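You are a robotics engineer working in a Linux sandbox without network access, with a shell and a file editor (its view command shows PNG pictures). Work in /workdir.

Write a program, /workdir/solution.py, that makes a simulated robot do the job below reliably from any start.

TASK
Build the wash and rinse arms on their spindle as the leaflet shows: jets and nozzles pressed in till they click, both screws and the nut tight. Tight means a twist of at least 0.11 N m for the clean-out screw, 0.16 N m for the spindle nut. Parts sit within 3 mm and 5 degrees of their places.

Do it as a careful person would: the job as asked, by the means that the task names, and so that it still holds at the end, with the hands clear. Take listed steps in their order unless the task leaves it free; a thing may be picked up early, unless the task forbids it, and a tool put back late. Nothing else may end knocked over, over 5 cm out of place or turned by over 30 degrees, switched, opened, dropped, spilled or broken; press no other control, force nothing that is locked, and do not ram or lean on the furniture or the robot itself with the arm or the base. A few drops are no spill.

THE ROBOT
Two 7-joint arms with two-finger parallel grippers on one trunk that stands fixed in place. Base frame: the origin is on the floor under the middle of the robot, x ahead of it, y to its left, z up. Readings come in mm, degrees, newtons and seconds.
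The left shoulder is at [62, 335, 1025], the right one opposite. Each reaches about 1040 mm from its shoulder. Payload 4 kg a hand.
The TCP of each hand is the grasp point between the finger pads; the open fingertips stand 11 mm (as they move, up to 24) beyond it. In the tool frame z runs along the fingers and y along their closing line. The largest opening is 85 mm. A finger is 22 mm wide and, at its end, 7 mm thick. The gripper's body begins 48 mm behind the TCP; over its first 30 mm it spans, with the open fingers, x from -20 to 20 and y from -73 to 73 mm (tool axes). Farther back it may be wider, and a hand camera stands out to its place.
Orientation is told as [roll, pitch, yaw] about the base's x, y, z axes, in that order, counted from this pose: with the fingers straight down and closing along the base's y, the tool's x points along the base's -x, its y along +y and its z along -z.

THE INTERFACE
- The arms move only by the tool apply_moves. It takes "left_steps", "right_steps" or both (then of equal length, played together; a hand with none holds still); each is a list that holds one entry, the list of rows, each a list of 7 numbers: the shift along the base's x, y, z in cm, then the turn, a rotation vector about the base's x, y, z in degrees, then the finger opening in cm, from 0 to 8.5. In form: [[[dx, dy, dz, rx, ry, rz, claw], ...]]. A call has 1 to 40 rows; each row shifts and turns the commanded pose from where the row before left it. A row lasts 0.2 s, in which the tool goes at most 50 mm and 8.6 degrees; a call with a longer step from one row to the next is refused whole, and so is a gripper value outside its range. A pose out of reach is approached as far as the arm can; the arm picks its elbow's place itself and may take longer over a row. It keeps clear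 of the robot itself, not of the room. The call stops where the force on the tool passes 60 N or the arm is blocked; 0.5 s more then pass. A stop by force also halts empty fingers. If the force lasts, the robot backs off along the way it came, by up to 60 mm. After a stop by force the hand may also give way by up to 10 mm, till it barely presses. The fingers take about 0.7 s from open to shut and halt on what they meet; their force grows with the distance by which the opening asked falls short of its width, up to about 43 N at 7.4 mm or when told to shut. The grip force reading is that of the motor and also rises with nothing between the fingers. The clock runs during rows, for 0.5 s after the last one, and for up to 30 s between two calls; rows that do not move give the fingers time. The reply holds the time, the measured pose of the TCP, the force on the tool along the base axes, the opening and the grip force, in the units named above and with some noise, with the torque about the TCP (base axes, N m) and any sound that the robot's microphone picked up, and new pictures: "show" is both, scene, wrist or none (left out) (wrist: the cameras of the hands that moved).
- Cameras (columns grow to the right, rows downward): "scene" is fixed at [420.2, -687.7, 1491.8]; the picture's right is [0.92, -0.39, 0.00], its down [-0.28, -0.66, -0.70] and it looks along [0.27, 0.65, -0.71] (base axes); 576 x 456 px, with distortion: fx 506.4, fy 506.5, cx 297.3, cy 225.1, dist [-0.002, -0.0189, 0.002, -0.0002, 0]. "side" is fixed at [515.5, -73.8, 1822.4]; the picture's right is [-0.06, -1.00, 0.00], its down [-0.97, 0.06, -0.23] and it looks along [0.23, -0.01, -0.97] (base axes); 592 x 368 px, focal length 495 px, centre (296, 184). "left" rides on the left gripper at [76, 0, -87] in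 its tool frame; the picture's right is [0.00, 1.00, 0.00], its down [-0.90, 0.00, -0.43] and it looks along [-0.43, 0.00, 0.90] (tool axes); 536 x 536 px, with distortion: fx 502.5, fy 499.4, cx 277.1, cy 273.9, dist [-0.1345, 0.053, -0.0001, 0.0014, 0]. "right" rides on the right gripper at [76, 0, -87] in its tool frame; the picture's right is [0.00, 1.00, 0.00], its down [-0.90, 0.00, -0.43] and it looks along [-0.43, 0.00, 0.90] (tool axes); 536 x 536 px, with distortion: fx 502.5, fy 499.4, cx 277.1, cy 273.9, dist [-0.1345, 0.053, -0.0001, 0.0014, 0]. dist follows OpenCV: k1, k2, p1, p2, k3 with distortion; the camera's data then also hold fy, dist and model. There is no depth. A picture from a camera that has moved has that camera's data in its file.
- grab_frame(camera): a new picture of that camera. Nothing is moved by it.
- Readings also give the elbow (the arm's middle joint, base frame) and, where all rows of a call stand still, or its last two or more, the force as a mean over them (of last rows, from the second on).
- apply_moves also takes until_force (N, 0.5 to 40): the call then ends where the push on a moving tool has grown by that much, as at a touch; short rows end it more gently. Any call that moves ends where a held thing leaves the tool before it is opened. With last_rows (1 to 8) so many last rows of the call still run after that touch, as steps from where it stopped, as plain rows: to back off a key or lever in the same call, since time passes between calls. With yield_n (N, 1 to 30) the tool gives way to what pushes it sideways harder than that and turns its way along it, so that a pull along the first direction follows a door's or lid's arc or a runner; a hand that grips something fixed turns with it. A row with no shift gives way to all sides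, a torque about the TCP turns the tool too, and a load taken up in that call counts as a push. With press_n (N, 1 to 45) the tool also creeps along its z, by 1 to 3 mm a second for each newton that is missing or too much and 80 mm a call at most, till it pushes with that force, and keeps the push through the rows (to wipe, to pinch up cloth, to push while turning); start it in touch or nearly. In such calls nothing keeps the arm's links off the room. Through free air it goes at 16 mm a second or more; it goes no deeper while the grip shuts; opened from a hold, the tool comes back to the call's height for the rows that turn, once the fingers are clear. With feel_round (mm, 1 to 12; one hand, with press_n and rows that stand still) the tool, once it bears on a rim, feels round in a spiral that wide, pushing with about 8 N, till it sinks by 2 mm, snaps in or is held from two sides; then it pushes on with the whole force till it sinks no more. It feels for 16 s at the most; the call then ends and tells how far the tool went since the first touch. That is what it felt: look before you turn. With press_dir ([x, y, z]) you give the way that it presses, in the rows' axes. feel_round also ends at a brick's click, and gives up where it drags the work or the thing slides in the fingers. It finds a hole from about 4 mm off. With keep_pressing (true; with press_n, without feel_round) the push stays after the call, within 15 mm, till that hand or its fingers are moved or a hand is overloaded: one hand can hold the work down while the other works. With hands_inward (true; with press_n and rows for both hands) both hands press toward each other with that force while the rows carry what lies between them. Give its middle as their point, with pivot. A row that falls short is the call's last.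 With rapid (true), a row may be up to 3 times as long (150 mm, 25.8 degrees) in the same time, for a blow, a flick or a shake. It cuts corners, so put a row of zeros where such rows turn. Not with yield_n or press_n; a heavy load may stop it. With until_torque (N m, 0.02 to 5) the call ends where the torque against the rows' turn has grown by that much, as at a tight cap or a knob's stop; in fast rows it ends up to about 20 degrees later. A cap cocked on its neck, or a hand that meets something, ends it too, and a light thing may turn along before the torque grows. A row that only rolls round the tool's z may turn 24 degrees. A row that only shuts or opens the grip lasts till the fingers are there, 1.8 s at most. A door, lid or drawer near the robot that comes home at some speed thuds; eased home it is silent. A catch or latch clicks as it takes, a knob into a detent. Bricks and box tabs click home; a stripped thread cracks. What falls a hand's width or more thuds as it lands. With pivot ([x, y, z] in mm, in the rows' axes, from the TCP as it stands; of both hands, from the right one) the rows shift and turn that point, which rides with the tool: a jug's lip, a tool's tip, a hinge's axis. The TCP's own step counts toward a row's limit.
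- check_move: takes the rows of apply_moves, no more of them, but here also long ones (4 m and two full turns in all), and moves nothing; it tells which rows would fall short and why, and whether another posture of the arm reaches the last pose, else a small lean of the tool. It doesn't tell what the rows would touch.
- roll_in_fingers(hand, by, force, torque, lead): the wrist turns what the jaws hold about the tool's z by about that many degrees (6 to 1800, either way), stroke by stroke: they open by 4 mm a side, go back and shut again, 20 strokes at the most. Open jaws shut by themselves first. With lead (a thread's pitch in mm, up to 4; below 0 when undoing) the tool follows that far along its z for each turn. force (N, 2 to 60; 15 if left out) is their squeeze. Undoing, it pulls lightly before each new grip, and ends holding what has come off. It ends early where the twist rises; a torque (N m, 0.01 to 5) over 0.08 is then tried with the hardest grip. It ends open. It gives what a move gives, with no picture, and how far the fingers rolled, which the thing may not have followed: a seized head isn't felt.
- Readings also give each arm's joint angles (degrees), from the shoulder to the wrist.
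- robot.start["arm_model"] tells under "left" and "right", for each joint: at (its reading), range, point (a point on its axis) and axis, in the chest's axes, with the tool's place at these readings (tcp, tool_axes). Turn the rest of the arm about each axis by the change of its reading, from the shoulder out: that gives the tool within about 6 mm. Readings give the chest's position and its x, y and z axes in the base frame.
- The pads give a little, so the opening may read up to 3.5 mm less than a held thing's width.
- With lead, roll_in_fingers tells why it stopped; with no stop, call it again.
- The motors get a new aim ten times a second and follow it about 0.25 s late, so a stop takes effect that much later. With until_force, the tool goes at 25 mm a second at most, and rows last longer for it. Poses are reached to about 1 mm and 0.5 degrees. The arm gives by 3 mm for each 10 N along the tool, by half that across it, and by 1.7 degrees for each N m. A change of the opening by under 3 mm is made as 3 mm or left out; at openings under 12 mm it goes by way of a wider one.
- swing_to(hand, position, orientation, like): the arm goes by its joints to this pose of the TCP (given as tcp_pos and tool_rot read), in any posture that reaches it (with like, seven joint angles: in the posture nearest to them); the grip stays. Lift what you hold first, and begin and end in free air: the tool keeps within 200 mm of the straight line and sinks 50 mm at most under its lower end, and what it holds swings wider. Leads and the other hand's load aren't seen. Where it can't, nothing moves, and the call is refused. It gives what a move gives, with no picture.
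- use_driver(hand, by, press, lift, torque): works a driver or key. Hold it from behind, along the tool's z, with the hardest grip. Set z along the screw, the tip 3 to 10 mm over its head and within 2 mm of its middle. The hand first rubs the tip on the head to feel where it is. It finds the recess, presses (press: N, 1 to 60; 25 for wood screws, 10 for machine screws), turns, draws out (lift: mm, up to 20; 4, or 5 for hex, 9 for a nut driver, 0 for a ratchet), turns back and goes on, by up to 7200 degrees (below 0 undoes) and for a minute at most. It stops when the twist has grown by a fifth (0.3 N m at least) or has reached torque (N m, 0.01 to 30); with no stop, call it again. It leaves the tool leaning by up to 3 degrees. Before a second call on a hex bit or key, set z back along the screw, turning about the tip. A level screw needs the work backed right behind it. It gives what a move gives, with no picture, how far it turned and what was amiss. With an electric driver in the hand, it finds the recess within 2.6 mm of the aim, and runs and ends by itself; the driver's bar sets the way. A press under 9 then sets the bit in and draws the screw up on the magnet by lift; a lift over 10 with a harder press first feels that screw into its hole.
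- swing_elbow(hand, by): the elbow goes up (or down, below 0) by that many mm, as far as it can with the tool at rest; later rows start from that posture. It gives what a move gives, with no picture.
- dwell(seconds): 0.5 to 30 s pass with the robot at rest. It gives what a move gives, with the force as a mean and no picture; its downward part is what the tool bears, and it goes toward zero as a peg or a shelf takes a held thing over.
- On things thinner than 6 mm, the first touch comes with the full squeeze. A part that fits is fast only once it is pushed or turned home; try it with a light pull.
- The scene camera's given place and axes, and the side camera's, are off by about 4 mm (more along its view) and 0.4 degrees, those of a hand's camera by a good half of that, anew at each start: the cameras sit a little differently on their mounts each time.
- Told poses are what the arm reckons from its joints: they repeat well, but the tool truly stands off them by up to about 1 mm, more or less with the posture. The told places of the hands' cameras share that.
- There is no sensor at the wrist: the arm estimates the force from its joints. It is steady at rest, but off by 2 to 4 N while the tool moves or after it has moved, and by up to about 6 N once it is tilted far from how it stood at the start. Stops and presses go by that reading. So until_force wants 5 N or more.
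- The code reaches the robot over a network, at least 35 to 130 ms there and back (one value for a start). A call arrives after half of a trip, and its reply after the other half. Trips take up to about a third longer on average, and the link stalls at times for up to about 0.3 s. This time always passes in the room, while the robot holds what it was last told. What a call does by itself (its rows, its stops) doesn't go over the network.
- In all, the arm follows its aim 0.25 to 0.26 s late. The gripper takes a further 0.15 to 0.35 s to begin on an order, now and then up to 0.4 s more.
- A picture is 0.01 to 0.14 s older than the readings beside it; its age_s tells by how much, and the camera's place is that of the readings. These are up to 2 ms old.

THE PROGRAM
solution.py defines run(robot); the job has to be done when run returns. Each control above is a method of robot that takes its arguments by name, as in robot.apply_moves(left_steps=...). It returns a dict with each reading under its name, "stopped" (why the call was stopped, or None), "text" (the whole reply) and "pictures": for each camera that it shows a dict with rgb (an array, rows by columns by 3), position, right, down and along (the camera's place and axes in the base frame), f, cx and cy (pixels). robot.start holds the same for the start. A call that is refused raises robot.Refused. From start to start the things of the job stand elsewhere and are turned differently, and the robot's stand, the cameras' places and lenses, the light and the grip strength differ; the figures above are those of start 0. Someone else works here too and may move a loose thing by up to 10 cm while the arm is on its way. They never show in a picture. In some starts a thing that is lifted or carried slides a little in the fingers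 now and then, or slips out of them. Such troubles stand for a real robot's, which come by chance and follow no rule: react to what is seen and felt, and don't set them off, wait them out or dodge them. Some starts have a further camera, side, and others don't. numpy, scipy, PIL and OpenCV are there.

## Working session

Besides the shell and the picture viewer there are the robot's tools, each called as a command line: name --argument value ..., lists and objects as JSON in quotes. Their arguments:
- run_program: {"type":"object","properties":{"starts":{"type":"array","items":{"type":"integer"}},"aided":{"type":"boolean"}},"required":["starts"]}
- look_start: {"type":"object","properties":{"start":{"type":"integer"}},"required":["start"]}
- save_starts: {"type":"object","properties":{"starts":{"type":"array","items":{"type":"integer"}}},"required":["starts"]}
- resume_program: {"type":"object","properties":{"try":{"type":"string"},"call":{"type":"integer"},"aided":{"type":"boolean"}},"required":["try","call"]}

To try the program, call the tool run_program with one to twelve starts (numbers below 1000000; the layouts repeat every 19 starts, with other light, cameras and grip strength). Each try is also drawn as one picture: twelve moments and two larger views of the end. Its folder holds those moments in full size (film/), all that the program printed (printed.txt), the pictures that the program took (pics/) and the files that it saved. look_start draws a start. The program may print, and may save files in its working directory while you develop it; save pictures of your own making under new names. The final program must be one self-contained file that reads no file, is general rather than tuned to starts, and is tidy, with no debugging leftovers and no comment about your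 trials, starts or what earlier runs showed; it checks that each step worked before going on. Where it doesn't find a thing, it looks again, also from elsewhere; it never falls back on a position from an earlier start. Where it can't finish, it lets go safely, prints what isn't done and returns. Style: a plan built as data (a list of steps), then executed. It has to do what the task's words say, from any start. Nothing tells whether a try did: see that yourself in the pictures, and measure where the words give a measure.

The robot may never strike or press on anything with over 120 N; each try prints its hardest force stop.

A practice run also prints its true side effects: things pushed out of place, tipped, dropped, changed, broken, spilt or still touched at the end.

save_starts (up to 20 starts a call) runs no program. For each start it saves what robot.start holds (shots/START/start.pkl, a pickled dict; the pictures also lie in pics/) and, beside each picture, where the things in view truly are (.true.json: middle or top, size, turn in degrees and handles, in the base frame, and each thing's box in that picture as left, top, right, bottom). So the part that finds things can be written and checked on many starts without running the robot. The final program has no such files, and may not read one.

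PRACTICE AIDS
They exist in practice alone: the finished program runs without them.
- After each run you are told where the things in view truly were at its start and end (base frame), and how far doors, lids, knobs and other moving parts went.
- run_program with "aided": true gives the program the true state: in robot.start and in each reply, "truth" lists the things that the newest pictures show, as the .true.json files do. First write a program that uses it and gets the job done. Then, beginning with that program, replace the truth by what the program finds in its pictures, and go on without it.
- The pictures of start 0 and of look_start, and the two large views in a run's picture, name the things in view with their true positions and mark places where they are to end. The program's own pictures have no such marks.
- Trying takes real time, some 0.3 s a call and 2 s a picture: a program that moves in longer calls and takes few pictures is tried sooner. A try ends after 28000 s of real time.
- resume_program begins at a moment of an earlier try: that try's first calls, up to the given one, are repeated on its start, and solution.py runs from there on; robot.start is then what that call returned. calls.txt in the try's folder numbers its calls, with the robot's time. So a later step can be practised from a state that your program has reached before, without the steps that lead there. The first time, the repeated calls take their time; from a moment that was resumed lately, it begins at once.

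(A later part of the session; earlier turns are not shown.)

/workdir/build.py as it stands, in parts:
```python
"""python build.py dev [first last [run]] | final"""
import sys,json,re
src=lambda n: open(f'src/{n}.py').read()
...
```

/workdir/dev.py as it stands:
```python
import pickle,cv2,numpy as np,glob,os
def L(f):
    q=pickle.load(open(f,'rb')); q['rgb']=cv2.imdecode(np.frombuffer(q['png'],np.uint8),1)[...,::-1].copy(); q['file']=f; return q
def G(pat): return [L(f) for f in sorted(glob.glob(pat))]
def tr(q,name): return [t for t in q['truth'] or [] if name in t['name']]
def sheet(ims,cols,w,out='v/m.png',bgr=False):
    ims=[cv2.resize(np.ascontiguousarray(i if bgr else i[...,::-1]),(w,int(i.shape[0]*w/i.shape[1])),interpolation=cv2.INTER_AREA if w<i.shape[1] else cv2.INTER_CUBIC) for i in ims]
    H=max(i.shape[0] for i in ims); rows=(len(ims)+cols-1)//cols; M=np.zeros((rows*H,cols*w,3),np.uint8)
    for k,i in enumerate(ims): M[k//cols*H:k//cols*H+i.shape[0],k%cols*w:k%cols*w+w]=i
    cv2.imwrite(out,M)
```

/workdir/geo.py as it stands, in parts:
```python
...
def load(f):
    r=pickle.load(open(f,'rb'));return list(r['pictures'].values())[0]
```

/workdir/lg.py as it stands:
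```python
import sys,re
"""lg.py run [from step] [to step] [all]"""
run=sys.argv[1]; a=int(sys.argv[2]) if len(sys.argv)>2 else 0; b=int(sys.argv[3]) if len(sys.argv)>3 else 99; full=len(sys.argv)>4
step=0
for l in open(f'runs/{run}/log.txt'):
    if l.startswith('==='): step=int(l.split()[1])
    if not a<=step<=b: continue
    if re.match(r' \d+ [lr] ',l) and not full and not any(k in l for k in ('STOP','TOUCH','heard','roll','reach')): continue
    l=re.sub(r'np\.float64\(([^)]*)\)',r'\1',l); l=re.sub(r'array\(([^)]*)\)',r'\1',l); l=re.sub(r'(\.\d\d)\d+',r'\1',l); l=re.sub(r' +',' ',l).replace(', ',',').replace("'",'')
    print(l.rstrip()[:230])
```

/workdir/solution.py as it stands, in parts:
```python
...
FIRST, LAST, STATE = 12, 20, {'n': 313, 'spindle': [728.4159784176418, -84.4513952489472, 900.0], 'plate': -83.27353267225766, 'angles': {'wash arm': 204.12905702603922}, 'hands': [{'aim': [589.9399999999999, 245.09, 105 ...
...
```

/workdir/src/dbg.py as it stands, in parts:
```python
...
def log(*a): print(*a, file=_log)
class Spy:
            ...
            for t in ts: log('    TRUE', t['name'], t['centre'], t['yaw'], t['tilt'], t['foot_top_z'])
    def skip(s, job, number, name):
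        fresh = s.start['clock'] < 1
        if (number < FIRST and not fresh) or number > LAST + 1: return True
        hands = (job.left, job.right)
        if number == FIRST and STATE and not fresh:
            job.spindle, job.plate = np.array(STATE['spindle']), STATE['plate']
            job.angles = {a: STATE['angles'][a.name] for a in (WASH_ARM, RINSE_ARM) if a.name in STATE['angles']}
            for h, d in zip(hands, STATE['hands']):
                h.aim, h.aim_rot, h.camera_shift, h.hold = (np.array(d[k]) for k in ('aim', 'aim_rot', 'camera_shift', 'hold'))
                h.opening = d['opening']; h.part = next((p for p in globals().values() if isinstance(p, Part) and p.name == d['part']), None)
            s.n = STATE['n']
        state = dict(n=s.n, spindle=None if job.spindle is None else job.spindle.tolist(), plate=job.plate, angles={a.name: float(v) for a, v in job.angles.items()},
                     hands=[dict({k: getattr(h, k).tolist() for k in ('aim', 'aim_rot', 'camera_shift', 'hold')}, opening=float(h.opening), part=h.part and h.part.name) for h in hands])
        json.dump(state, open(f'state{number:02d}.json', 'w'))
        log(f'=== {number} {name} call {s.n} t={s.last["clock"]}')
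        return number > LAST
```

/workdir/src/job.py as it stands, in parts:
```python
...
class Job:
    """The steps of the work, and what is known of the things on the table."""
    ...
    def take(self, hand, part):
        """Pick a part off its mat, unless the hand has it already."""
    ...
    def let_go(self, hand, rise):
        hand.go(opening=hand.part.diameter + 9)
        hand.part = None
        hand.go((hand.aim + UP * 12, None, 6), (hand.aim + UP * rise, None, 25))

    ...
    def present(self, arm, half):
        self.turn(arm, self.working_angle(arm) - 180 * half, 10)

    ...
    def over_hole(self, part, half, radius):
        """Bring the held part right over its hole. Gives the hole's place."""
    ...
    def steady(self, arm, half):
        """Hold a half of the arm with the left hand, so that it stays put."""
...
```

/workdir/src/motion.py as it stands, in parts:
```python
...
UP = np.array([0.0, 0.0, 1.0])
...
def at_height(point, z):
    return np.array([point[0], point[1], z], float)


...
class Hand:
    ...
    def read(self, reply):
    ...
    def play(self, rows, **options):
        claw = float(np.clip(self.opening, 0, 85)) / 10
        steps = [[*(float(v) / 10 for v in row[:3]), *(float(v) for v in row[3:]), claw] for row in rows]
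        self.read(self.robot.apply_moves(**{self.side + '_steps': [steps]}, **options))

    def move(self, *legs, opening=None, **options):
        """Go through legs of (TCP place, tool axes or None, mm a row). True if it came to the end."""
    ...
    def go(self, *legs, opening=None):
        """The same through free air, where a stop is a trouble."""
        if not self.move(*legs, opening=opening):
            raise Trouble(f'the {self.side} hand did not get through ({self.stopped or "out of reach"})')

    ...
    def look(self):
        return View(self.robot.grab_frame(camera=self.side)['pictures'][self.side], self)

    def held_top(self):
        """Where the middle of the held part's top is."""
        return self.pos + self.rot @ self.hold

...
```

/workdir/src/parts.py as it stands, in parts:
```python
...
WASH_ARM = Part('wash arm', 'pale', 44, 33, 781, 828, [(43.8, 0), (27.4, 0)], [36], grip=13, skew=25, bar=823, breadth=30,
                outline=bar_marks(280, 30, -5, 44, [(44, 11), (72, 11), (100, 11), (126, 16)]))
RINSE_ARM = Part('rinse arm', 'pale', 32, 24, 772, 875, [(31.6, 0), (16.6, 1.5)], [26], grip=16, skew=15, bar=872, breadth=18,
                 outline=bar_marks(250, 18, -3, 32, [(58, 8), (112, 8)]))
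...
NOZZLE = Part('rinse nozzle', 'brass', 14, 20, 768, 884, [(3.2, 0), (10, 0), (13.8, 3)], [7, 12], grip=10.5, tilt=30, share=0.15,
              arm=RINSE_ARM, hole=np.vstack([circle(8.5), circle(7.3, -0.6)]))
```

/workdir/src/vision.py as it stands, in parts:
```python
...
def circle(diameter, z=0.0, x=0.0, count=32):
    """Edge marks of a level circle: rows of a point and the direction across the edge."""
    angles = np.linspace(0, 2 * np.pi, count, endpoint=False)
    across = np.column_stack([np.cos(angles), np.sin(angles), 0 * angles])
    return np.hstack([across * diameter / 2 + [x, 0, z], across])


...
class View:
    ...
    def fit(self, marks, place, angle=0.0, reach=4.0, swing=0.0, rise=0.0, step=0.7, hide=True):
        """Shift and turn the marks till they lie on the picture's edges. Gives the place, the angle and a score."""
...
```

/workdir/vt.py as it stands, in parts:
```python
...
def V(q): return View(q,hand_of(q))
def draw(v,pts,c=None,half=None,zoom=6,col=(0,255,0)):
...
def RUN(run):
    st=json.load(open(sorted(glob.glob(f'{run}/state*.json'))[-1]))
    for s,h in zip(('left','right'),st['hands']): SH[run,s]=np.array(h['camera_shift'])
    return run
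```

View /workdir/v/m.png

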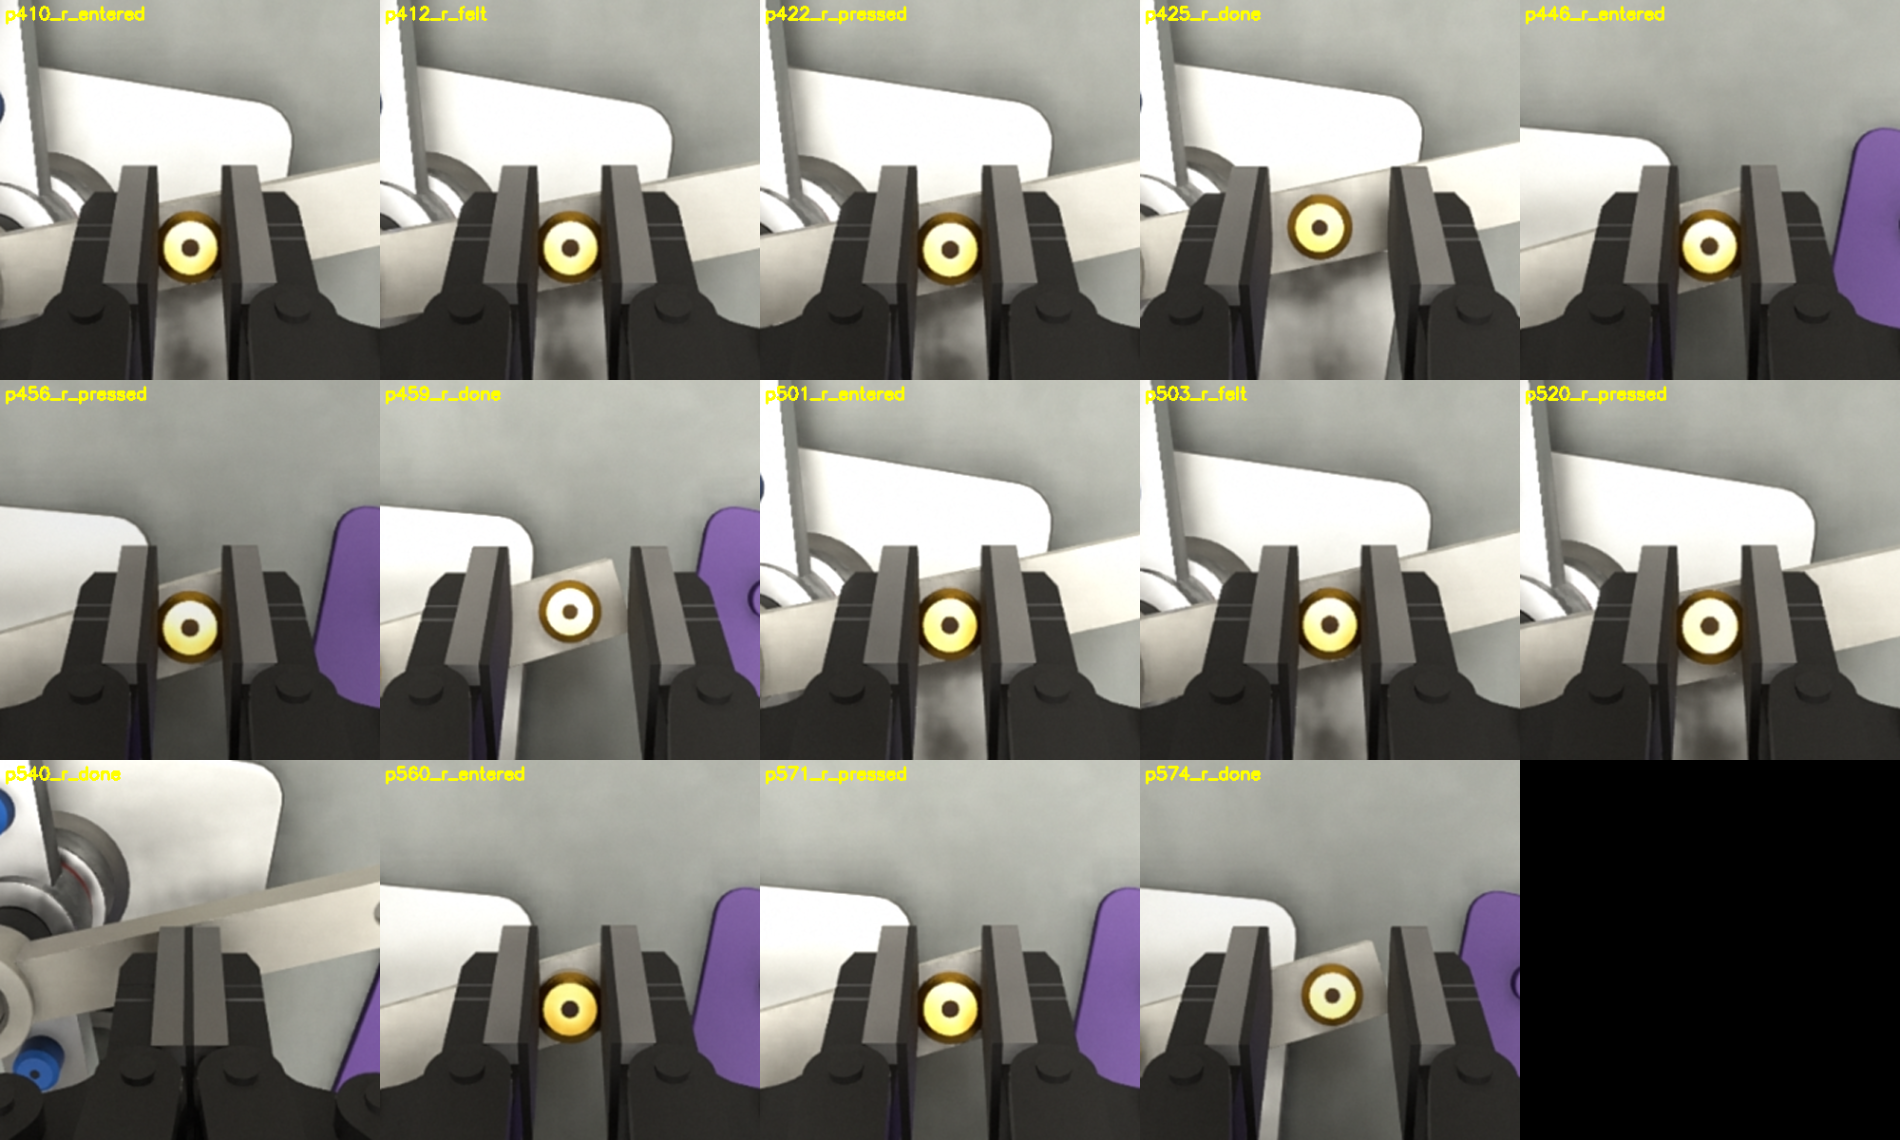

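```bash
cd /workdir && python - <<'E'
p='src/dbg.py'; s=open(p).read()
i=s.index("    def skip(s, job")
s=s[:i]+'''    def restore(s, job):
        job.spindle, job.plate = np.array(STATE['spindle']), STATE['plate']
        job.angles = {a: STATE['angles'][a.name] for a in (WASH_ARM, RINSE_ARM) if a.name in STATE['angles']}
        for h, d in zip((job.left, job.right), STATE['hands']):
            h.aim, h.aim_rot, h.camera_shift, h.hold = (np.array(d[k]) for k in ('aim', 'aim_rot', 'camera_shift', 'hold'))
            h.opening = d['opening']; h.part = next((p for p in globals().values() if isinstance(p, Part) and p.name == d['part']), None)
        s.n = STATE['n']
        for k, v in STATE.get('more', {}).items(): setattr(job, k, v)
    def save(s, job, label, **extra):
        state = dict(n=s.n, spindle=None if job.spindle is None else job.spindle.tolist(), plate=job.plate, angles={a.name: float(v) for a, v in job.angles.items()},
                     hands=[dict({k: getattr(h, k).tolist() for k in ('aim', 'aim_rot', 'camera_shift', 'hold')}, opening=float(h.opening), part=h.part and h.part.name) for h in (job.left, job.right)],
                     **{k: np.array(v).tolist() for k, v in extra.items()})
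        json.dump(state, open(f'state{label}.json', 'w'))
    def skip(s, job, number, name):
        fresh = s.start['clock'] < 1
        if (number < FIRST and not fresh) or number > LAST + 1: return True
        if number == FIRST and STATE and not fresh: s.restore(job)
        s.save(job, f'{number:02d}')
        log(f'=== {number} {name} call {s.n} t={s.last["clock"]}')
        return number > LAST
'''
open(p,'w').write(s)
p='build.py'; s=open(p).read()
s=s.replace("else:\n","""elif sys.argv[1]=='exp':
    state=json.load(open(f'runs/{sys.argv[3]}/state{sys.argv[4]}.json'))
    text=body+f'FIRST, LAST, STATE = 0, 99, {state!r}\\n'+src('dbg')+src('job')+'\\n'+src(sys.argv[2])+'''

def run(robot):
    robot = Spy(robot); job = Job(robot); robot.restore(job); experiment(robot, job)
'''
    print('resume at call',state['n'])
else:
""",1) if "'exp'" not in s else s
open(p,'w').write(s)
E
cat build.py | head -20
cat > src/e1.py <<'E'
def peek(robot, hand, tag, hole):
    robot.tag = tag
    view = hand.look()
    top, _, score = view.fit(NOZZLE.rims, hand.held_top(), reach=3, rise=4, step=0.5)
    t = [t for t in robot.truth if 'nozzle' in t['name']]
    a = [t for t in robot.truth if 'rinse arm' in t['name']]
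    log('PEEK', tag, 'hand', (hand.held_top() - hole).round(2), 'seen', (top - hole).round(2), round(score, 2), 'F', hand.force, [(x['centre'], x['tilt'], x['foot_top_z']) for x in t + a])

def experiment(robot, job):
    hand = job.right
    job.present(RINSE_ARM, 0)
    job.steady(RINSE_ARM, 1)
    job.find = lambda hand, part: (np.array([660.0, -264.5, 768]), 0.0)
    job.take(hand, NOZZLE)
    hole = job.over_hole(NOZZLE, 0, 58)
    robot.save(job, 'hover', hole=hole)
    peek(robot, hand, 'hover', hole)
    for k in range(30):
        hand.play([np.array([0, 0, -0.5, 0, 0, 0])] * (2 if k < 14 else 5))
        peek(robot, hand, 'down', hole)
        if hand.clicked or hand.force[2] > 30: break
E
python build.py exp e1 020_start3 15
```

```text
"""python build.py dev [first last [run]] | final"""
import sys,json,re
src=lambda n: open(f'src/{n}.py').read()
body=src('motion')+src('vision')+src('parts')
if sys.argv[1]=='dev':
    first,last=(int(a) for a in sys.argv[2:4]) if len(sys.argv)>2 else (0,99)
    state=json.load(open(f'runs/{sys.argv[4]}/state{first:02d}.json')) if len(sys.argv)>4 else None
    text=body+f'FIRST, LAST, STATE = {first}, {last}, {state!r}\n'+src('dbg')+src('job')
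    if state: print('resume at call',state['n'])
elif sys.argv[1]=='exp':
    state=json.load(open(f'runs/{sys.argv[3]}/state{sys.argv[4]}.json'))
    text=body+f'FIRST, LAST, STATE = 0, 99, {state!r}\n'+src('dbg')+src('job')+'\n'+src(sys.argv[2])+'''

def run(robot):
    robot = Spy(robot); job = Job(robot); robot.restore(job); experiment(robot, job)
'''
    print('resume at call',state['n'])
else:
    text=''.join(l for l in (body+src('job')).splitlines(True) if not l.rstrip().endswith('#D'))
compile(text,'solution.py','exec'); open('solution.py','w').write(text)
resume at call 377
```

resume_program --try "020_start3" --call 377 --aided true

```text
start 3: the program ran to its end; ended at 778 s after 65 calls; force stops 0; side effects: wash arms rinse is still touched; wash arms nozzle is still touched; picture: runs/021_start3/film.png
truly, at the start (base frame, mm): spindle stand middle [729.0, -85.0, 820.0], turned -83.0 degrees; thrust washer middle [658.0, 345.0, 752.0], turned -90.0 degrees; bearing bush middle [657.0, 287.0, 765.0], turned -90.0 degrees; wash arm middle [811.0, 232.0, 764.0], turned -90.0 degrees; arm spacer middle [657.0, 233.0, 759.0], turned -90.0 degrees; rinse arm middle [737.0, 233.0, 760.0], turned -90.0 degrees; top washer middle [657.0, 179.0, 752.0], turned -90.0 degrees; clean-out screw middle [790.0, -420.0, 765.0], turned -90.0 degrees; clean-out screw middle [725.0, -420.0, 765.0], turned -90.0 degrees; wash jet middle [790.0, -265.0, 759.0], turned -90.0 degrees; wash jet middle [790.0, -315.0, 759.0], turned -90.0 degrees; wash jet middle [790.0, -365.0, 759.0], turned -90.0 degrees; wash jet middle [725.0, -265.0, 759.0], turned -90.0 degrees; wash jet middle [725.0, -315.0, 759.0], turned -90.0 degrees; wash jet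 middle [725.0, -365.0, 759.0], turned -90.0 degrees; rinse nozzle middle [660.0, -265.0, 758.0], turned -90.0 degrees
truly, at the end (base frame, mm): spindle stand middle [729.0, -85.0, 820.0], turned -83.0 degrees; thrust washer middle [729.0, -84.0, 790.0], turned -88.0 degrees; bearing bush middle [729.0, -84.0, 812.0], turned -81.0 degrees; wash arm middle [729.0, -84.0, 811.0], turned 23.0 degrees; arm spacer middle [729.0, -85.0, 840.0], turned -122.0 degrees; rinse arm middle [729.0, -85.0, 863.0], turned -62.0 degrees; top washer middle [657.0, 179.0, 752.0], turned -90.0 degrees; clean-out screw middle [845.0, -35.0, 826.0], turned 111.0 degrees; clean-out screw middle [613.0, -134.0, 827.0], turned -69.0 degrees; wash jet middle [637.0, -124.0, 824.0], turned -69.0 degrees; wash jet middle [689.0, -102.0, 824.0], turned -70.0 degrees; wash jet middle [663.0, -113.0, 824.0], turned -70.0 degrees; wash jet middle [821.0, -45.0, 823.0], turned 114.0 degrees; wash jet middle [770.0, -67.0, 824.0], turned 113.0 degrees; wash jet middle [796.0, -56.0, 823.0], turned 114.0 degrees; rinse nozzle middle [757.0, -136.0, 873.0], turned -74.0 degrees
```

```bash
cd /workdir; python lg.py 021_start3 0 99 all | sed -n '/^hole/,$p' | cut -c1-220 | grep -v TRUE
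```

```text
hole [729.2 -83.8 875. ] -62.8 0.38 [ 755.97 -135.4 872. ] [0.3 0. 0. ] 0.44
 401 r 2 [753.3,-137.6,931.6] [0.0,29.8,-164.1] F[-0.8,1.1,0.5] Tz-0.02 w14.1 t750.9/72
 402 r 4 [752.7,-136.1,911.6] [0.0,29.8,-164.1] F[0.0,1.3,0.9] Tz-0.24 w14.1 t752.3/77
 403 r 1 [753.0,-136.4,911.6] [0.0,29.8,-164.1] F[0.0,1.3,0.8] Tz-0.24 w14.1 t753.0/79
miss [ 0.05 0.07 23.38]
PEEK hover hand [ 0.05 0.07 23.38] seen [ 0.63 0.37 26.12] 0.73 F [0. 1.3 0.8] [([756.0,-136.0,886.0],0,[876.0,896.0]),([729.0,-85.0,863.0],0,[851.0,875.0])]
 405 r 2 [753.0,-136.4,910.4] [0.0,29.8,-164.1] F[-1.1,0.4,0.8] Tz-0.29 w14.1 t754.2/83
PEEK down hand [ 0.05 0.07 22.18] seen [ 0.63 0.37 25.42] 0.73 F [-1.1 0.4 0.8] [([756.0,-136.0,885.0],0,[875.0,895.0]),([729.0,-85.0,863.0],0,[851.0,875.0])]
 407 r 2 [753.1,-136.5,909.4] [0.0,29.8,-164.1] F[0.3,0.3,1.9] Tz-0.27 w14.1 t755.3/86
PEEK down hand [ 0.15 -0.03 21.18] seen [ 0.65 0.27 24.88] 0.73 F [0.3 0.3 1.9] [([756.0,-136.0,884.0],0,[874.0,894.0]),([729.0,-85.0,863.0],0,[851.0,875.0])]
 409 r 2 [753.0,-136.5,908.2] [0.0,29.8,-164.1] F[-1.0,-0.1,2.2] Tz-0.18 w14.1 t756.4/90
PEEK down hand [ 0.05 -0.03 19.98] seen [ 0.55 0.17 22.72] 0.73 F [-1. -0.1 2.2] [([756.0,-136.0,883.0],0,[873.0,893.0]),([729.0,-85.0,863.0],0,[851.0,875.0])]
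 411 r 2 [752.7,-136.7,907.2] [0.0,29.8,-164.1] F[-0.7,-0.2,2.0] Tz-0.03 w14.1 t757.4/94
PEEK down hand [-0.25 -0.23 18.98] seen [ 0.33 -0.11 22.62] 0.74 F [-0.7 -0.2 2. ] [([756.0,-136.0,882.0],2,[871.0,892.0]),([729.0,-85.0,863.0],0,[851.0,875.0])]
 413 r 2 [752.7,-136.4,906.4] [0.0,29.9,-164.1] F[-0.7,1.2,4.1] Tz-0.14 w14.1 t759.3/101
PEEK down hand [-0.23 0.08 18.19] seen [ 0.35 0.08 21.63] 0.74 F [-0.7 1.2 4.1] [([756.0,-136.0,881.0],2,[871.0,891.0]),([729.0,-85.0,863.0],0,[851.0,875.0])]
 415 r 2 [752.7,-136.4,906.2] [0.0,29.9,-164.1] F[-0.9,1.1,4.5] Tz-0.14 w14.1 t760.4/106
PEEK down hand [-0.23 0.08 17.99] seen [ 0.35 0.08 20.93] 0.74 F [-0.9 1.1 4.5] [([756.0,-136.0,881.0],2,[870.0,891.0]),([729.0,-85.0,863.0],0,[851.0,875.0])]
 417 r 2 [752.7,-136.7,905.9] [0.0,30.0,-164.1] F[-1.2,0.5,5.4] Tz-0.11 w14.1 t761.5/111
PEEK down hand [-0.2 -0.22 17.69] seen [ 0.38 0.08 20.93] 0.73 F [-1.2 0.5 5.4] [([756.0,-136.0,880.0],1,[870.0,890.0]),([729.0,-85.0,863.0],0,[851.0,875.0])]
 419 r 2 [752.7,-136.7,905.7] [0.0,30.0,-164.1] F[-1.4,0.3,5.8] Tz-0.1 w14.1 t762.5/116
PEEK down hand [-0.2 -0.22 17.49] seen [ 0.5 0.08 20.83] 0.74 F [-1.4 0.3 5.8] [([756.0,-136.0,880.0],1,[870.0,890.0]),([729.0,-85.0,863.0],0,[850.0,875.0])]
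 421 r 2 [752.6,-136.6,905.2] [0.1,30.2,-163.9] F[-1.4,-0.4,7.2] Tz-0.04 w14.1 t763.6/120
PEEK down hand [-0.24 -0.12 17. ] seen [ 0.26 -0.04 19.86] 0.74 F [-1.4 -0.4 7.2] [([756.0,-136.0,880.0],1,[869.0,890.0]),([729.0,-85.0,863.0],0,[850.0,876.0])]
 423 r 2 [752.6,-136.6,905.0] [0.1,30.3,-164.0] F[-1.7,-0.5,8.5] Tz-0.04 w14.1 t764.7/124
PEEK down hand [-0.21 -0.11 16.81] seen [3.70e-01 1.00e-02 2.04e+01] 0.73 F [-1.7 -0.5 8.5] [([756.0,-136.0,879.0],1,[869.0,890.0]),([729.0,-85.0,863.0],0,[850.0,876.0])]
 425 r 2 [752.6,-136.6,904.8] [0.2,30.3,-163.9] F[-2.1,-0.6,9.6] Tz-0.04 w14.1 t765.8/129
PEEK down hand [-0.21 -0.14 16.61] seen [ 0.37 0.14 19.45] 0.73 F [-2.1 -0.6 9.6] [([756.0,-136.0,879.0],1,[869.0,889.0]),([729.0,-85.0,863.0],0,[850.0,876.0])]
 427 r 2 [752.6,-136.4,904.7] [0.2,30.3,-163.9] F[-2.5,-0.7,10.8] Tz-0.05 w14.1 t766.9/134
PEEK down hand [-0.21 0.06 16.51] seen [ 0.41 0.36 19.77] 0.74 F [-2.5 -0.7 10.8] [([756.0,-136.0,879.0],1,[869.0,889.0]),([729.0,-85.0,863.0],0,[850.0,876.0])]
 429 r 2 [752.6,-136.4,904.6] [0.2,30.3,-163.9] F[-2.5,-0.8,10.6] Tz-0.04 w14.1 t768.0/139
PEEK down hand [-0.21 0.06 16.41] seen [ 0.37 0.34 19.05] 0.73 F [-2.5 -0.8 10.6] [([756.0,-136.0,879.0],1,[869.0,889.0]),([729.0,-85.0,863.0],0,[850.0,876.0])]
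 431 r 2 [752.6,-136.4,904.4] [0.2,30.4,-163.9] F[-2.9,-0.8,11.8] Tz-0.05 w14.1 t769.1/146
PEEK down hand [-0.18 0.07 16.21] seen [ 0.52 0.37 20.05] 0.73 F [-2.9 -0.8 11.8] [([756.0,-136.0,879.0],1,[869.0,889.0]),([729.0,-85.0,863.0],1,[850.0,876.0])]
 433 r 5 [752.8,-136.3,904.0] [0.2,30.5,-163.9] F[-3.7,-1.1,14.0] Tz-0.04 w14.1 t770.8/153
PEEK down hand [ 0.05 0.18 15.82] seen [ 0.55 0.06 19.08] 0.73 F [-3.7 -1.1 14. ] [([756.0,-136.0,878.0],1,[868.0,888.0]),([729.0,-85.0,863.0],1,[849.0,877.0])]
 435 r 5 [752.6,-136.3,902.5] [0.2,30.5,-163.9] F[-3.0,-1.1,16.1] Tz-0.09 w14.1 t772.5/161
PEEK down hand [-0.15 0.18 14.32] seen [ 0.47 0.1 17.42] 0.74 F [-3. -1.1 16.1] [([756.0,-136.0,877.0],1,[867.0,887.0]),([729.0,-85.0,863.0],1,[849.0,877.0])]
 437 r 5 [752.7,-136.3,902.1] [0.2,30.6,-163.9] F[-3.6,-1.4,17.2] Tz-0.09 w14.1 t774.2/168
PEEK down hand [-0.02 0.19 13.93] seen [ 0.56 0.11 16.87] 0.74 F [-3.6 -1.4 17.2] [([756.0,-136.0,877.0],1,[866.0,887.0]),([729.0,-85.0,863.0],1,[848.0,878.0])]
 439 r 5 [752.9,-136.3,901.6] [0.2,30.7,-163.9] F[-4.5,-1.9,19.4] Tz-0.09 w14.1 t775.9/176
PEEK down hand [ 0.2 0.2 13.43] seen [ 0.7 0.2 16.43] 0.73 F [-4.5 -1.9 19.4] [([757.0,-136.0,876.0],2,[866.0,886.0]),([729.0,-85.0,863.0],1,[848.0,878.0])]
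 441 r 5 [753.5,-136.2,897.8] [0.1,30.8,-164.0] F[-6.9,0.7,17.1] Tz-0.31 w14.1 t777.6/184 heard: snap
PEEK down hand [0.82 0.32 9.64] seen [ 1.9 0.52 13.98] 0.71 F [-6.9 0.7 17.1] [([757.0,-136.0,873.0],5,[862.0,884.0]),([729.0,-85.0,863.0],2,[848.0,878.0])]
```

```bash
cd /workdir && ls runs/020_start3/p5[4-7]*; python - <<'E'
from vt import *
run=RUN('runs/020_start3')
ims=[]
for f in ['p553_r_hole','p438_r_hole','p478_r_arm']:
    fs=glob.glob(f'{run}/{f}.pkl')
    print(f,fs)
for q in G(run+'/p*_hole.pkl')[-3:]+G(run+'/p*_arm.pkl')[-1:]:
    v=V(q); c=np.array([755.9,-135.3,880]) if 'hole' in q['file'] else np.array([690,-10,880])
    ims.append(draw(v,(c+circle(10,4)[:,:3])[::4],c=c,half=60)); print(q['file'],v.eye)
for q in G(run+'/p520*.pkl')+G(run+'/p503*.pkl')+G(run+'/p501*.pkl')+G(run+'/p422*.pkl'):
    v=V(q); c=np.array([755.9,-135.3,884]); ims.append(draw(v,(c+circle(10,0)[:,:3])[::4],c=c,half=50))
sheet(ims,4,450)
E
```

```text
runs/020_start3/p540_r_done.pkl
runs/020_start3/p543_r_survey.pkl
runs/020_start3/p545_r_near.pkl
runs/020_start3/p550_r_held.pkl
runs/020_start3/p552_r_hole.pkl
runs/020_start3/p560_r_entered.pkl
runs/020_start3/p571_r_pressed.pkl
runs/020_start3/p574_r_done.pkl
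p553_r_hole []
p438_r_hole []
p478_r_arm []
runs/020_start3/p437_r_hole.pkl [ 779.00145993 -183.29243394 1058.42479844]
runs/020_start3/p495_r_hole.pkl [ 753.87385087 -136.84969427 1059.02292591]
runs/020_start3/p552_r_hole.pkl [ 779.75561922 -184.397084   1057.62192849]
runs/020_start3/p477_r_arm.pkl [ 683.69605007 -101.79123207 1157.05500367]
```

View /workdir/v/m.png

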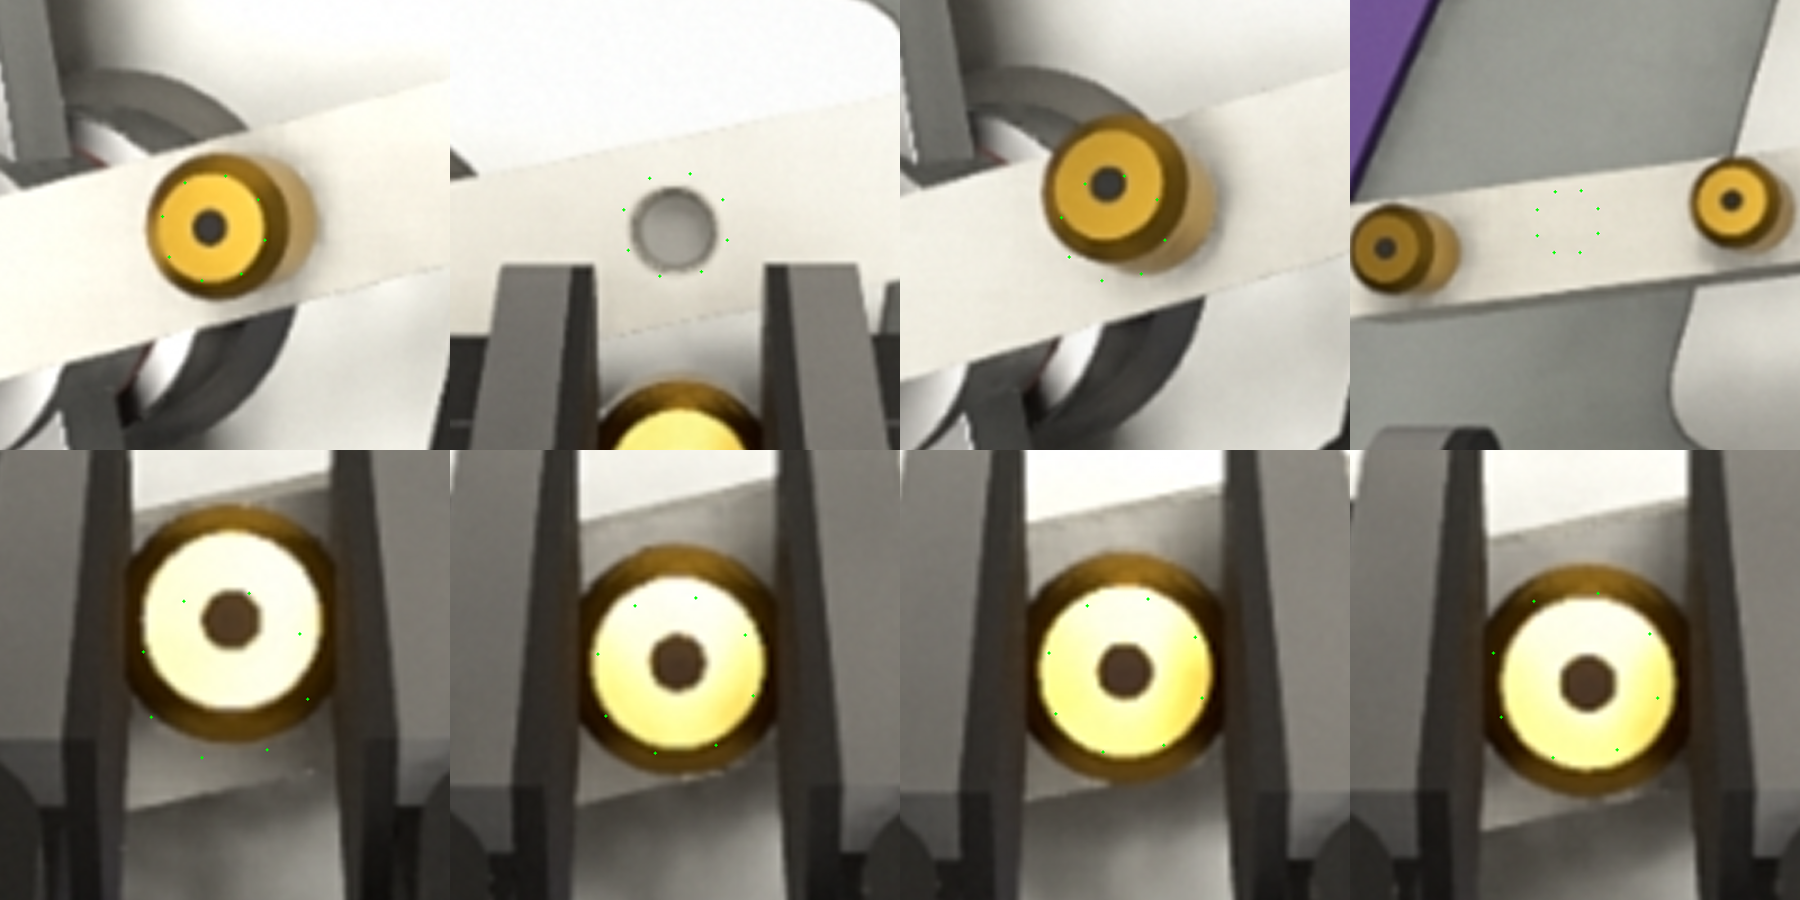

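```bash
cd /workdir && cat > src/e2.py <<'E'
def peek(robot, hand, tag, hole):
    robot.tag = tag
    view = hand.look()
    top, _, score = view.fit(NOZZLE.rims, hand.held_top(), reach=4, step=0.5)
    t = [t for t in robot.truth if 'nozzle' in t['name']]
    a = [t for t in robot.truth if 'rinse arm' in t['name']]
    log('PEEK', tag, 'hand', (hand.held_top() - hole).round(2), 'seen', (top - hole).round(2), round(score, 2), 'F', hand.force, [(x['centre'], x['tilt'], x['foot_top_z']) for x in t + a])

def press2(robot, hand, hole, most):
    idle, total = hand.force, np.zeros(3)
    creep = hand.rot[:, 2] * [0.5, 0.5, 0]
    for _ in range(16):
        load = hand.force - idle
        if hand.clicked or load[2] >= most or hand.stopped and total.any(): break
        stray = hand.held_top() - hole
        shift = np.clip(load * 0.3 - stray * 1.5, -2, 2) * [1, 1, 0] - (UP + creep) * 4
        hand.play([np.concatenate([shift, np.zeros(3)])])
        total = total + shift
        c = hand.clicked
        peek(robot, hand, 'down', hole)
    log('total', total)
    start = hand.aim
    hand.aim = hand.aim + total
    hand.move((at_height(start, hand.pos[2] + 1), None, 5))

def experiment(robot, job):
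    hand = job.right
    job.present(RINSE_ARM, 0)
    job.steady(RINSE_ARM, 1)
    for y, radius, tilt in ((-264.5, 58, 15), (-314.5, 112, 20)):
        NOZZLE.tilt = tilt
        job.find = lambda hand, part: (np.array([660.0, y, 768]), 0.0)
        job.take(hand, NOZZLE)
        hole = job.over_hole(NOZZLE, 0, radius)
        peek(robot, hand, 'hover', hole)
        hand.go((hand.aim - UP * 5, None, 2))
        peek(robot, hand, 'touch', hole)
        press2(robot, hand, hole, 35)
        peek(robot, hand, 'eased', hole)
        job.let_go(hand, 22)
        peek(robot, hand, 'done', hole)
E
python build.py exp e2 020_start3 15
```

```text
resume at call 377
```

resume_program --try "020_start3" --call 377 --aided true

```text
start 3: the program ran to its end; ended at 793 s after 83 calls; force stops 0; side effects: wash arms rinse is still touched; picture: runs/022_start3/film.png
truly, at the start (base frame, mm): spindle stand middle [729.0, -85.0, 820.0], turned -83.0 degrees; thrust washer middle [658.0, 345.0, 752.0], turned -90.0 degrees; bearing bush middle [657.0, 287.0, 765.0], turned -90.0 degrees; wash arm middle [811.0, 232.0, 764.0], turned -90.0 degrees; arm spacer middle [657.0, 233.0, 759.0], turned -90.0 degrees; rinse arm middle [737.0, 233.0, 760.0], turned -90.0 degrees; top washer middle [657.0, 179.0, 752.0], turned -90.0 degrees; clean-out screw middle [790.0, -420.0, 765.0], turned -90.0 degrees; clean-out screw middle [725.0, -420.0, 765.0], turned -90.0 degrees; wash jet middle [790.0, -265.0, 759.0], turned -90.0 degrees; wash jet middle [790.0, -315.0, 759.0], turned -90.0 degrees; wash jet middle [790.0, -365.0, 759.0], turned -90.0 degrees; wash jet middle [725.0, -265.0, 759.0], turned -90.0 degrees; wash jet middle [725.0,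 -315.0, 759.0], turned -90.0 degrees; wash jet middle [725.0, -365.0, 759.0], turned -90.0 degrees; rinse nozzle middle [660.0, -265.0, 758.0], turned -90.0 degrees
truly, at the end (base frame, mm): spindle stand middle [729.0, -85.0, 820.0], turned -83.0 degrees; thrust washer middle [729.0, -84.0, 790.0], turned -88.0 degrees; wash arm middle [729.0, -84.0, 811.0], turned 23.0 degrees; arm spacer middle [729.0, -85.0, 840.0], turned -123.0 degrees; rinse arm middle [729.0, -85.0, 863.0], turned -63.0 degrees; top washer middle [657.0, 179.0, 752.0], turned -90.0 degrees; clean-out screw middle [845.0, -35.0, 827.0], turned 111.0 degrees; clean-out screw middle [613.0, -133.0, 827.0], turned -69.0 degrees; wash jet middle [637.0, -123.0, 824.0], turned -70.0 degrees; wash jet middle [689.0, -101.0, 824.0], turned -70.0 degrees; wash jet middle [663.0, -112.0, 824.0], turned -70.0 degrees; wash jet middle [821.0, -45.0, 824.0], turned 114.0 degrees; wash jet middle [770.0, -67.0, 824.0], turned 112.0 degrees; wash jet middle [796.0, -56.0, 824.0], turned 113.0 degrees; rinse nozzle middle [756.0, -136.0, 873.0], turned -74.0 degrees; rinse nozzle middle [781.0, -184.0, 872.0], turned -78.0 degrees
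```

```bash
cd /workdir; python lg.py 022_start3 0 99 all | sed -n '/^hole/,$p' | cut -c1-220 | grep -v TRUE
```

```text
hole [728.9 -83.6 875. ] -62.6 0.41 [ 756.02 -135.24 872. ] [ 0.5 -0.2 0. ] 0.45
 401 r 3 [758.5,-134.2,930.4] [0.0,14.9,-164.0] F[-1.4,-0.3,-1.5] Tz0.02 w14.1 t751.9/73
 402 r 4 [759.0,-134.5,911.8] [-0.1,14.8,-164.1] F[-1.6,2.4,0.4] Tz-0.08 w14.1 t753.4/78
miss [-4.00e-02 1.00e-02 2.31e+01]
PEEK hover hand [-4.00e-02 1.00e-02 2.31e+01] seen [-0.66 0.59 23.11] 0.5 F [-1.6 2.4 0.4] [([756.0,-135.0,885.0],0,[875.0,895.0]),([660.0,-315.0,758.0],0,[748.0,768.0]),([729.0,-85.0,863.0],0,[851.0,875.0])]
 404 r 3 [758.7,-134.7,907.6] [0.0,14.9,-164.1] F[-2.1,-0.2,2.0] Tz0.01 w14.1 t754.6/82
PEEK touch hand [-0.31 -0.21 18.9 ] seen [-1.00e-02 2.10e-01 1.89e+01] 0.5 F [-2.1 -0.2 2. ] [([756.0,-136.0,881.0],3,[871.0,892.0]),([660.0,-315.0,758.0],0,[748.0,768.0]),([729.0,-85.0,863.0],0,[851.0,875.0])]
 406 r 1 [758.5,-134.6,906.3] [0.0,15.0,-164.0] F[-1.6,-1.4,5.8] Tz0.03 w14.1 t755.5/86
PEEK down hand [-0.48 -0.11 17.6 ] seen [ 0.02 0.11 17.6 ] 0.51 F [-1.6 -1.4 5.8] [([756.0,-136.0,880.0],3,[870.0,890.0]),([660.0,-315.0,758.0],0,[748.0,768.0]),([729.0,-85.0,863.0],0,[851.0,875.0])]
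 408 r 1 [758.7,-134.9,905.3] [0.0,15.1,-164.1] F[-3.5,-2.1,9.7] Tz0.09 w14.1 t756.4/89
PEEK down hand [-0.25 -0.39 16.59] seen [ 0.05 0.23 16.59] 0.52 F [-3.5 -2.1 9.7] [([756.0,-136.0,879.0],3,[869.0,890.0]),([660.0,-315.0,758.0],0,[748.0,768.0]),([729.0,-85.0,863.0],0,[850.0,876.0])]
 410 r 1 [758.5,-134.8,904.6] [0.0,15.2,-164.1] F[-5.7,-1.9,13.1] Tz0.01 w14.1 t757.2/93
PEEK down hand [-0.42 -0.29 15.89] seen [ 0.36 0.33 15.89] 0.51 F [-5.7 -1.9 13.1] [([757.0,-136.0,878.0],3,[868.0,889.0]),([660.0,-315.0,758.0],0,[748.0,768.0]),([729.0,-85.0,863.0],1,[849.0,877.0])]
 412 r 1 [758.4,-134.8,903.3] [0.0,15.4,-164.1] F[-2.9,-0.2,14.2] Tz-0.04 w14.1 t758.1/96
PEEK down hand [-0.47 -0.27 14.58] seen [ 0.03 0.11 14.58] 0.51 F [-2.9 -0.2 14.2] [([756.0,-136.0,877.0],3,[867.0,887.0]),([660.0,-315.0,758.0],0,[748.0,768.0]),([729.0,-85.0,863.0],1,[849.0,877.0])]
 414 r 1 [758.5,-134.7,902.3] [0.1,15.5,-164.1] F[-6.6,-1.6,19.0] Tz0.01 w14.1 t759.0/99
PEEK down hand [-0.33 -0.19 13.57] seen [ 0.05 0.03 13.57] 0.51 F [-6.6 -1.6 19. ] [([757.0,-136.0,876.0],3,[866.0,887.0]),([729.0,-85.0,863.0],1,[848.0,878.0])]
 416 r 1 [758.1,-134.9,898.4] [0.0,15.7,-164.2] F[-4.4,0.4,18.6] Tz-0.09 w14.1 t759.8/103 heard: snap
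PEEK down hand [-0.68 -0.34 9.66] seen [-0.4 -0.34 9.66] 0.49 F [-4.4 0.4 18.6] [([756.0,-136.0,873.0],2,[862.0,883.0]),([729.0,-85.0,863.0],2,[847.0,879.0])]
total [ -2.52 -0.53 -24. ]
 418 r 4 [758.8,-134.7,898.9] [0.1,14.9,-164.0] F[-3.5,-1.5,2.8] Tz0.01 w14.1 t761.3/108
PEEK eased hand [-0.2 -0.24 10.2 ] seen [-0.4 -0.32 10.2 ] 0.49 F [-3.5 -1.5 2.8] [([756.0,-136.0,873.0],3,[863.0,884.0]),([729.0,-85.0,863.0],1,[849.0,877.0])]
 420 r 1 [758.7,-134.7,899.0] [0.1,14.9,-164.0] F[-1.7,0.2,2.0] Tz-0.06 w23.2 t762.6/115
 421 r 3 [758.5,-134.4,921.2] [0.1,14.9,-164.0] F[-1.0,0.0,-2.4] Tz-0.11 w23.2 t763.9/122
PEEK done hand [-0.5 0.06 32.5 ] seen [ 3.82 1.84 32.5 ] 0.22 F [-1. 0. -2.4] [([756.0,-136.0,874.0],3,[863.0,884.0]),([660.0,-315.0,758.0],0,[748.0,768.0]),([729.0,-85.0,863.0],1,[850.0,877.0])]
 423 r 12 [661.8,-314.7,824.2] [-0.1,20.3,-180.0] F[-1.7,0.8,-0.6] Tz-0.23 w23.6 t767.0/136
near [ 659.62 -314.38 768. ] 0.0 0.48 1.0
 425 r 2 [660.2,-314.5,798.4] [-0.1,20.2,180.0] F[-2.0,1.7,-0.1] Tz-0.22 w23.2 t768.1/140
 426 r 4 {until_force: 9} [660.1,-314.0,785.1] [-0.1,20.2,-180.0] F[-0.5,1.6,1.0] Tz0.01 w23.2 t769.4/144
 427 r 1 [660.0,-313.9,785.2] [-0.1,20.2,-180.0] F[-0.5,1.6,1.2] Tz0.03 w14.1 t770.8/149
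 428 r 6 [660.1,-315.0,829.3] [0.0,19.6,-180.0] F[-1.1,1.0,0.2] Tz-0.13 w14.1 t772.6/156
held rinse nozzle shift [-0.06 0.16 0. ] 0.49 [ 659.5 -314.8 812.1]
 430 r 11 [738.9,-192.3,938.9] [-0.1,20.0,-167.9] F[-0.9,2.6,1.4] Tz-0.06 w14.1 t775.5/167
held rinse nozzle shift [-0.43 -0.41 0. ] 0.5 [ 738. -192.7 921.7]
hole [729. -84.3 875. ] -62.4 0.45 [ 781.04 -183.66 872. ] [ 0.2 -0.1 0. ] 0.44
 432 r 3 [781.9,-183.0,931.2] [0.2,20.2,-167.9] F[-1.1,0.6,-0.5] Tz-0.2 w14.1 t777.0/172
 433 r 4 [781.8,-183.6,911.9] [0.2,20.1,-167.9] F[-1.7,1.7,-0.6] Tz-0.08 w14.1 t778.5/176
 434 r 1 [781.8,-183.6,911.9] [0.2,20.1,-167.9] F[-2.0,2.0,-0.4] Tz-0.1 w14.1 t779.3/177
 435 r 1 [782.2,-182.4,911.5] [-0.2,19.7,-168.5] F[-1.3,-0.4,0.3] Tz-0.13 w14.1 t780.0/179
 436 r 1 [781.9,-183.6,912.8] [-0.2,19.8,-168.5] F[-1.1,1.0,1.1] Tz-0.15 w14.1 t780.8/181
miss [-0.07 -0.33 23.61]
PEEK hover hand [-0.07 -0.33 23.61] seen [-0.27 0.09 23.61] 0.49 F [-1.1 1. 1.1] [([756.0,-136.0,874.0],2,[864.0,884.0]),([729.0,-85.0,863.0],0,[850.0,876.0])]
 438 r 3 [781.9,-183.3,907.6] [-0.2,19.7,-168.5] F[-1.5,1.6,2.0] Tz-0.07 w14.1 t782.1/186
PEEK touch hand [-0.1 -0.04 18.41] seen [ 0.1 0.26 18.41] 0.52 F [-1.5 1.6 2. ] [([756.0,-136.0,874.0],2,[864.0,884.0]),([729.0,-85.0,863.0],0,[850.0,876.0])]
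 440 r 1 [782.0,-183.3,906.3] [-0.1,19.9,-168.1] F[-2.2,1.7,3.1] Tz-0.14 w14.1 t783.0/189
PEEK down hand [ 0.06 -0.06 17.1 ] seen [ 0.26 0.36 17.1 ] 0.52 F [-2.2 1.7 3.1] [([756.0,-136.0,874.0],2,[863.0,884.0]),([729.0,-85.0,863.0],1,[850.0,877.0])]
 442 r 1 [781.2,-183.6,904.7] [-0.1,20.2,-168.2] F[-1.1,1.4,6.1] Tz-0.05 w14.1 t783.9/193
PEEK down hand [-0.65 -0.34 15.5 ] seen [-0.15 0.08 15.5 ] 0.52 F [-1.1 1.4 6.1] [([756.0,-136.0,873.0],2,[863.0,884.0]),([729.0,-85.0,863.0],1,[849.0,877.0])]
 444 r 1 [781.4,-183.6,903.0] [0.0,20.3,-168.2] F[-3.3,0.1,9.7] Tz0.03 w14.1 t784.8/196
PEEK down hand [-0.41 -0.36 13.8 ] seen [-0.21 0.36 13.8 ] 0.53 F [-3.3 0.1 9.7] [([756.0,-136.0,873.0],3,[862.0,883.0]),([729.0,-85.0,863.0],2,[847.0,879.0])]
 446 r 1 [781.2,-183.6,901.6] [0.0,20.5,-168.2] F[-3.5,1.3,11.7] Tz0.01 w14.1 t785.6/200
PEEK down hand [-0.55 -0.35 12.39] seen [-0.05 0.27 12.39] 0.53 F [-3.5 1.3 11.7] [([756.0,-136.0,872.0],3,[862.0,883.0]),([729.0,-85.0,863.0],2,[846.0,881.0])]
 448 r 1 [781.3,-183.6,900.6] [0.0,20.7,-168.2] F[-3.0,2.6,14.8] Tz-0.11 w14.1 t786.5/204
PEEK down hand [-0.4 -0.33 11.39] seen [-0.32 0.17 11.39] 0.53 F [-3. 2.6 14.8] [([756.0,-136.0,872.0],3,[862.0,883.0]),([729.0,-85.0,863.0],2,[846.0,881.0])]
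 450 r 1 [781.6,-183.1,899.9] [0.1,20.7,-168.2] F[-4.6,1.5,19.7] Tz-0.14 w14.1 t787.4/207
PEEK down hand [-0.09 0.14 10.69] seen [ 0.03 0.44 10.69] 0.53 F [-4.6 1.5 19.7] [([756.0,-136.0,872.0],3,[862.0,883.0]),([729.0,-85.0,863.0],3,[846.0,881.0])]
 452 r 1 [781.1,-183.5,899.3] [0.1,21.3,-168.3] F[-0.8,0.4,21.0] Tz-0.14 w14.1 t788.2/211
PEEK down hand [-0.41 -0.22 10.09] seen [-0.21 0.4 10.09] 0.53 F [-0.8 0.4 21. ] [([756.0,-136.0,872.0],3,[861.0,883.0]),([729.0,-85.0,863.0],3,[846.0,881.0])]
 454 r 1 [781.5,-183.5,895.3] [0.0,21.1,-168.3] F[-3.2,0.5,21.3] Tz-0.13 w14.1 t789.1/215 heard: snap
PEEK down hand [-0.08 -0.21 6.09] seen [0. 0.17 6.09] 0.51 F [-3.2 0.5 21.3] [([756.0,-136.0,872.0],3,[861.0,883.0]),([729.0,-85.0,863.0],3,[846.0,881.0])]
total [ -3.84 0.54 -32. ]
 456 r 5 [781.4,-183.7,896.9] [0.0,20.0,-168.2] F[-1.5,1.7,2.6] Tz-0.17 w14.1 t790.7/222
PEEK eased hand [-0.5 -0.48 7.7 ] seen [-0.38 -0.1 7.7 ] 0.51 F [-1.5 1.7 2.6] [([756.0,-136.0,873.0],3,[862.0,883.0]),([729.0,-85.0,863.0],2,[847.0,879.0])]
 458 r 1 [781.4,-183.7,897.1] [0.0,20.0,-168.2] F[-1.7,1.5,2.3] Tz-0.14 w23.2 t792.0/228
 459 r 3 [781.4,-182.8,918.9] [0.0,19.9,-168.2] F[-1.7,2.7,-1.2] Tz0.01 w23.6 t793.2/232
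PEEK done hand [-0.53 0.42 29.7 ] seen [ 4.31 1.26 29.7 ] 0.35 F [-1.7 2.7 -1.2] [([756.0,-136.0,873.0],3,[863.0,884.0]),([729.0,-85.0,863.0],1,[849.0,877.0])]
```

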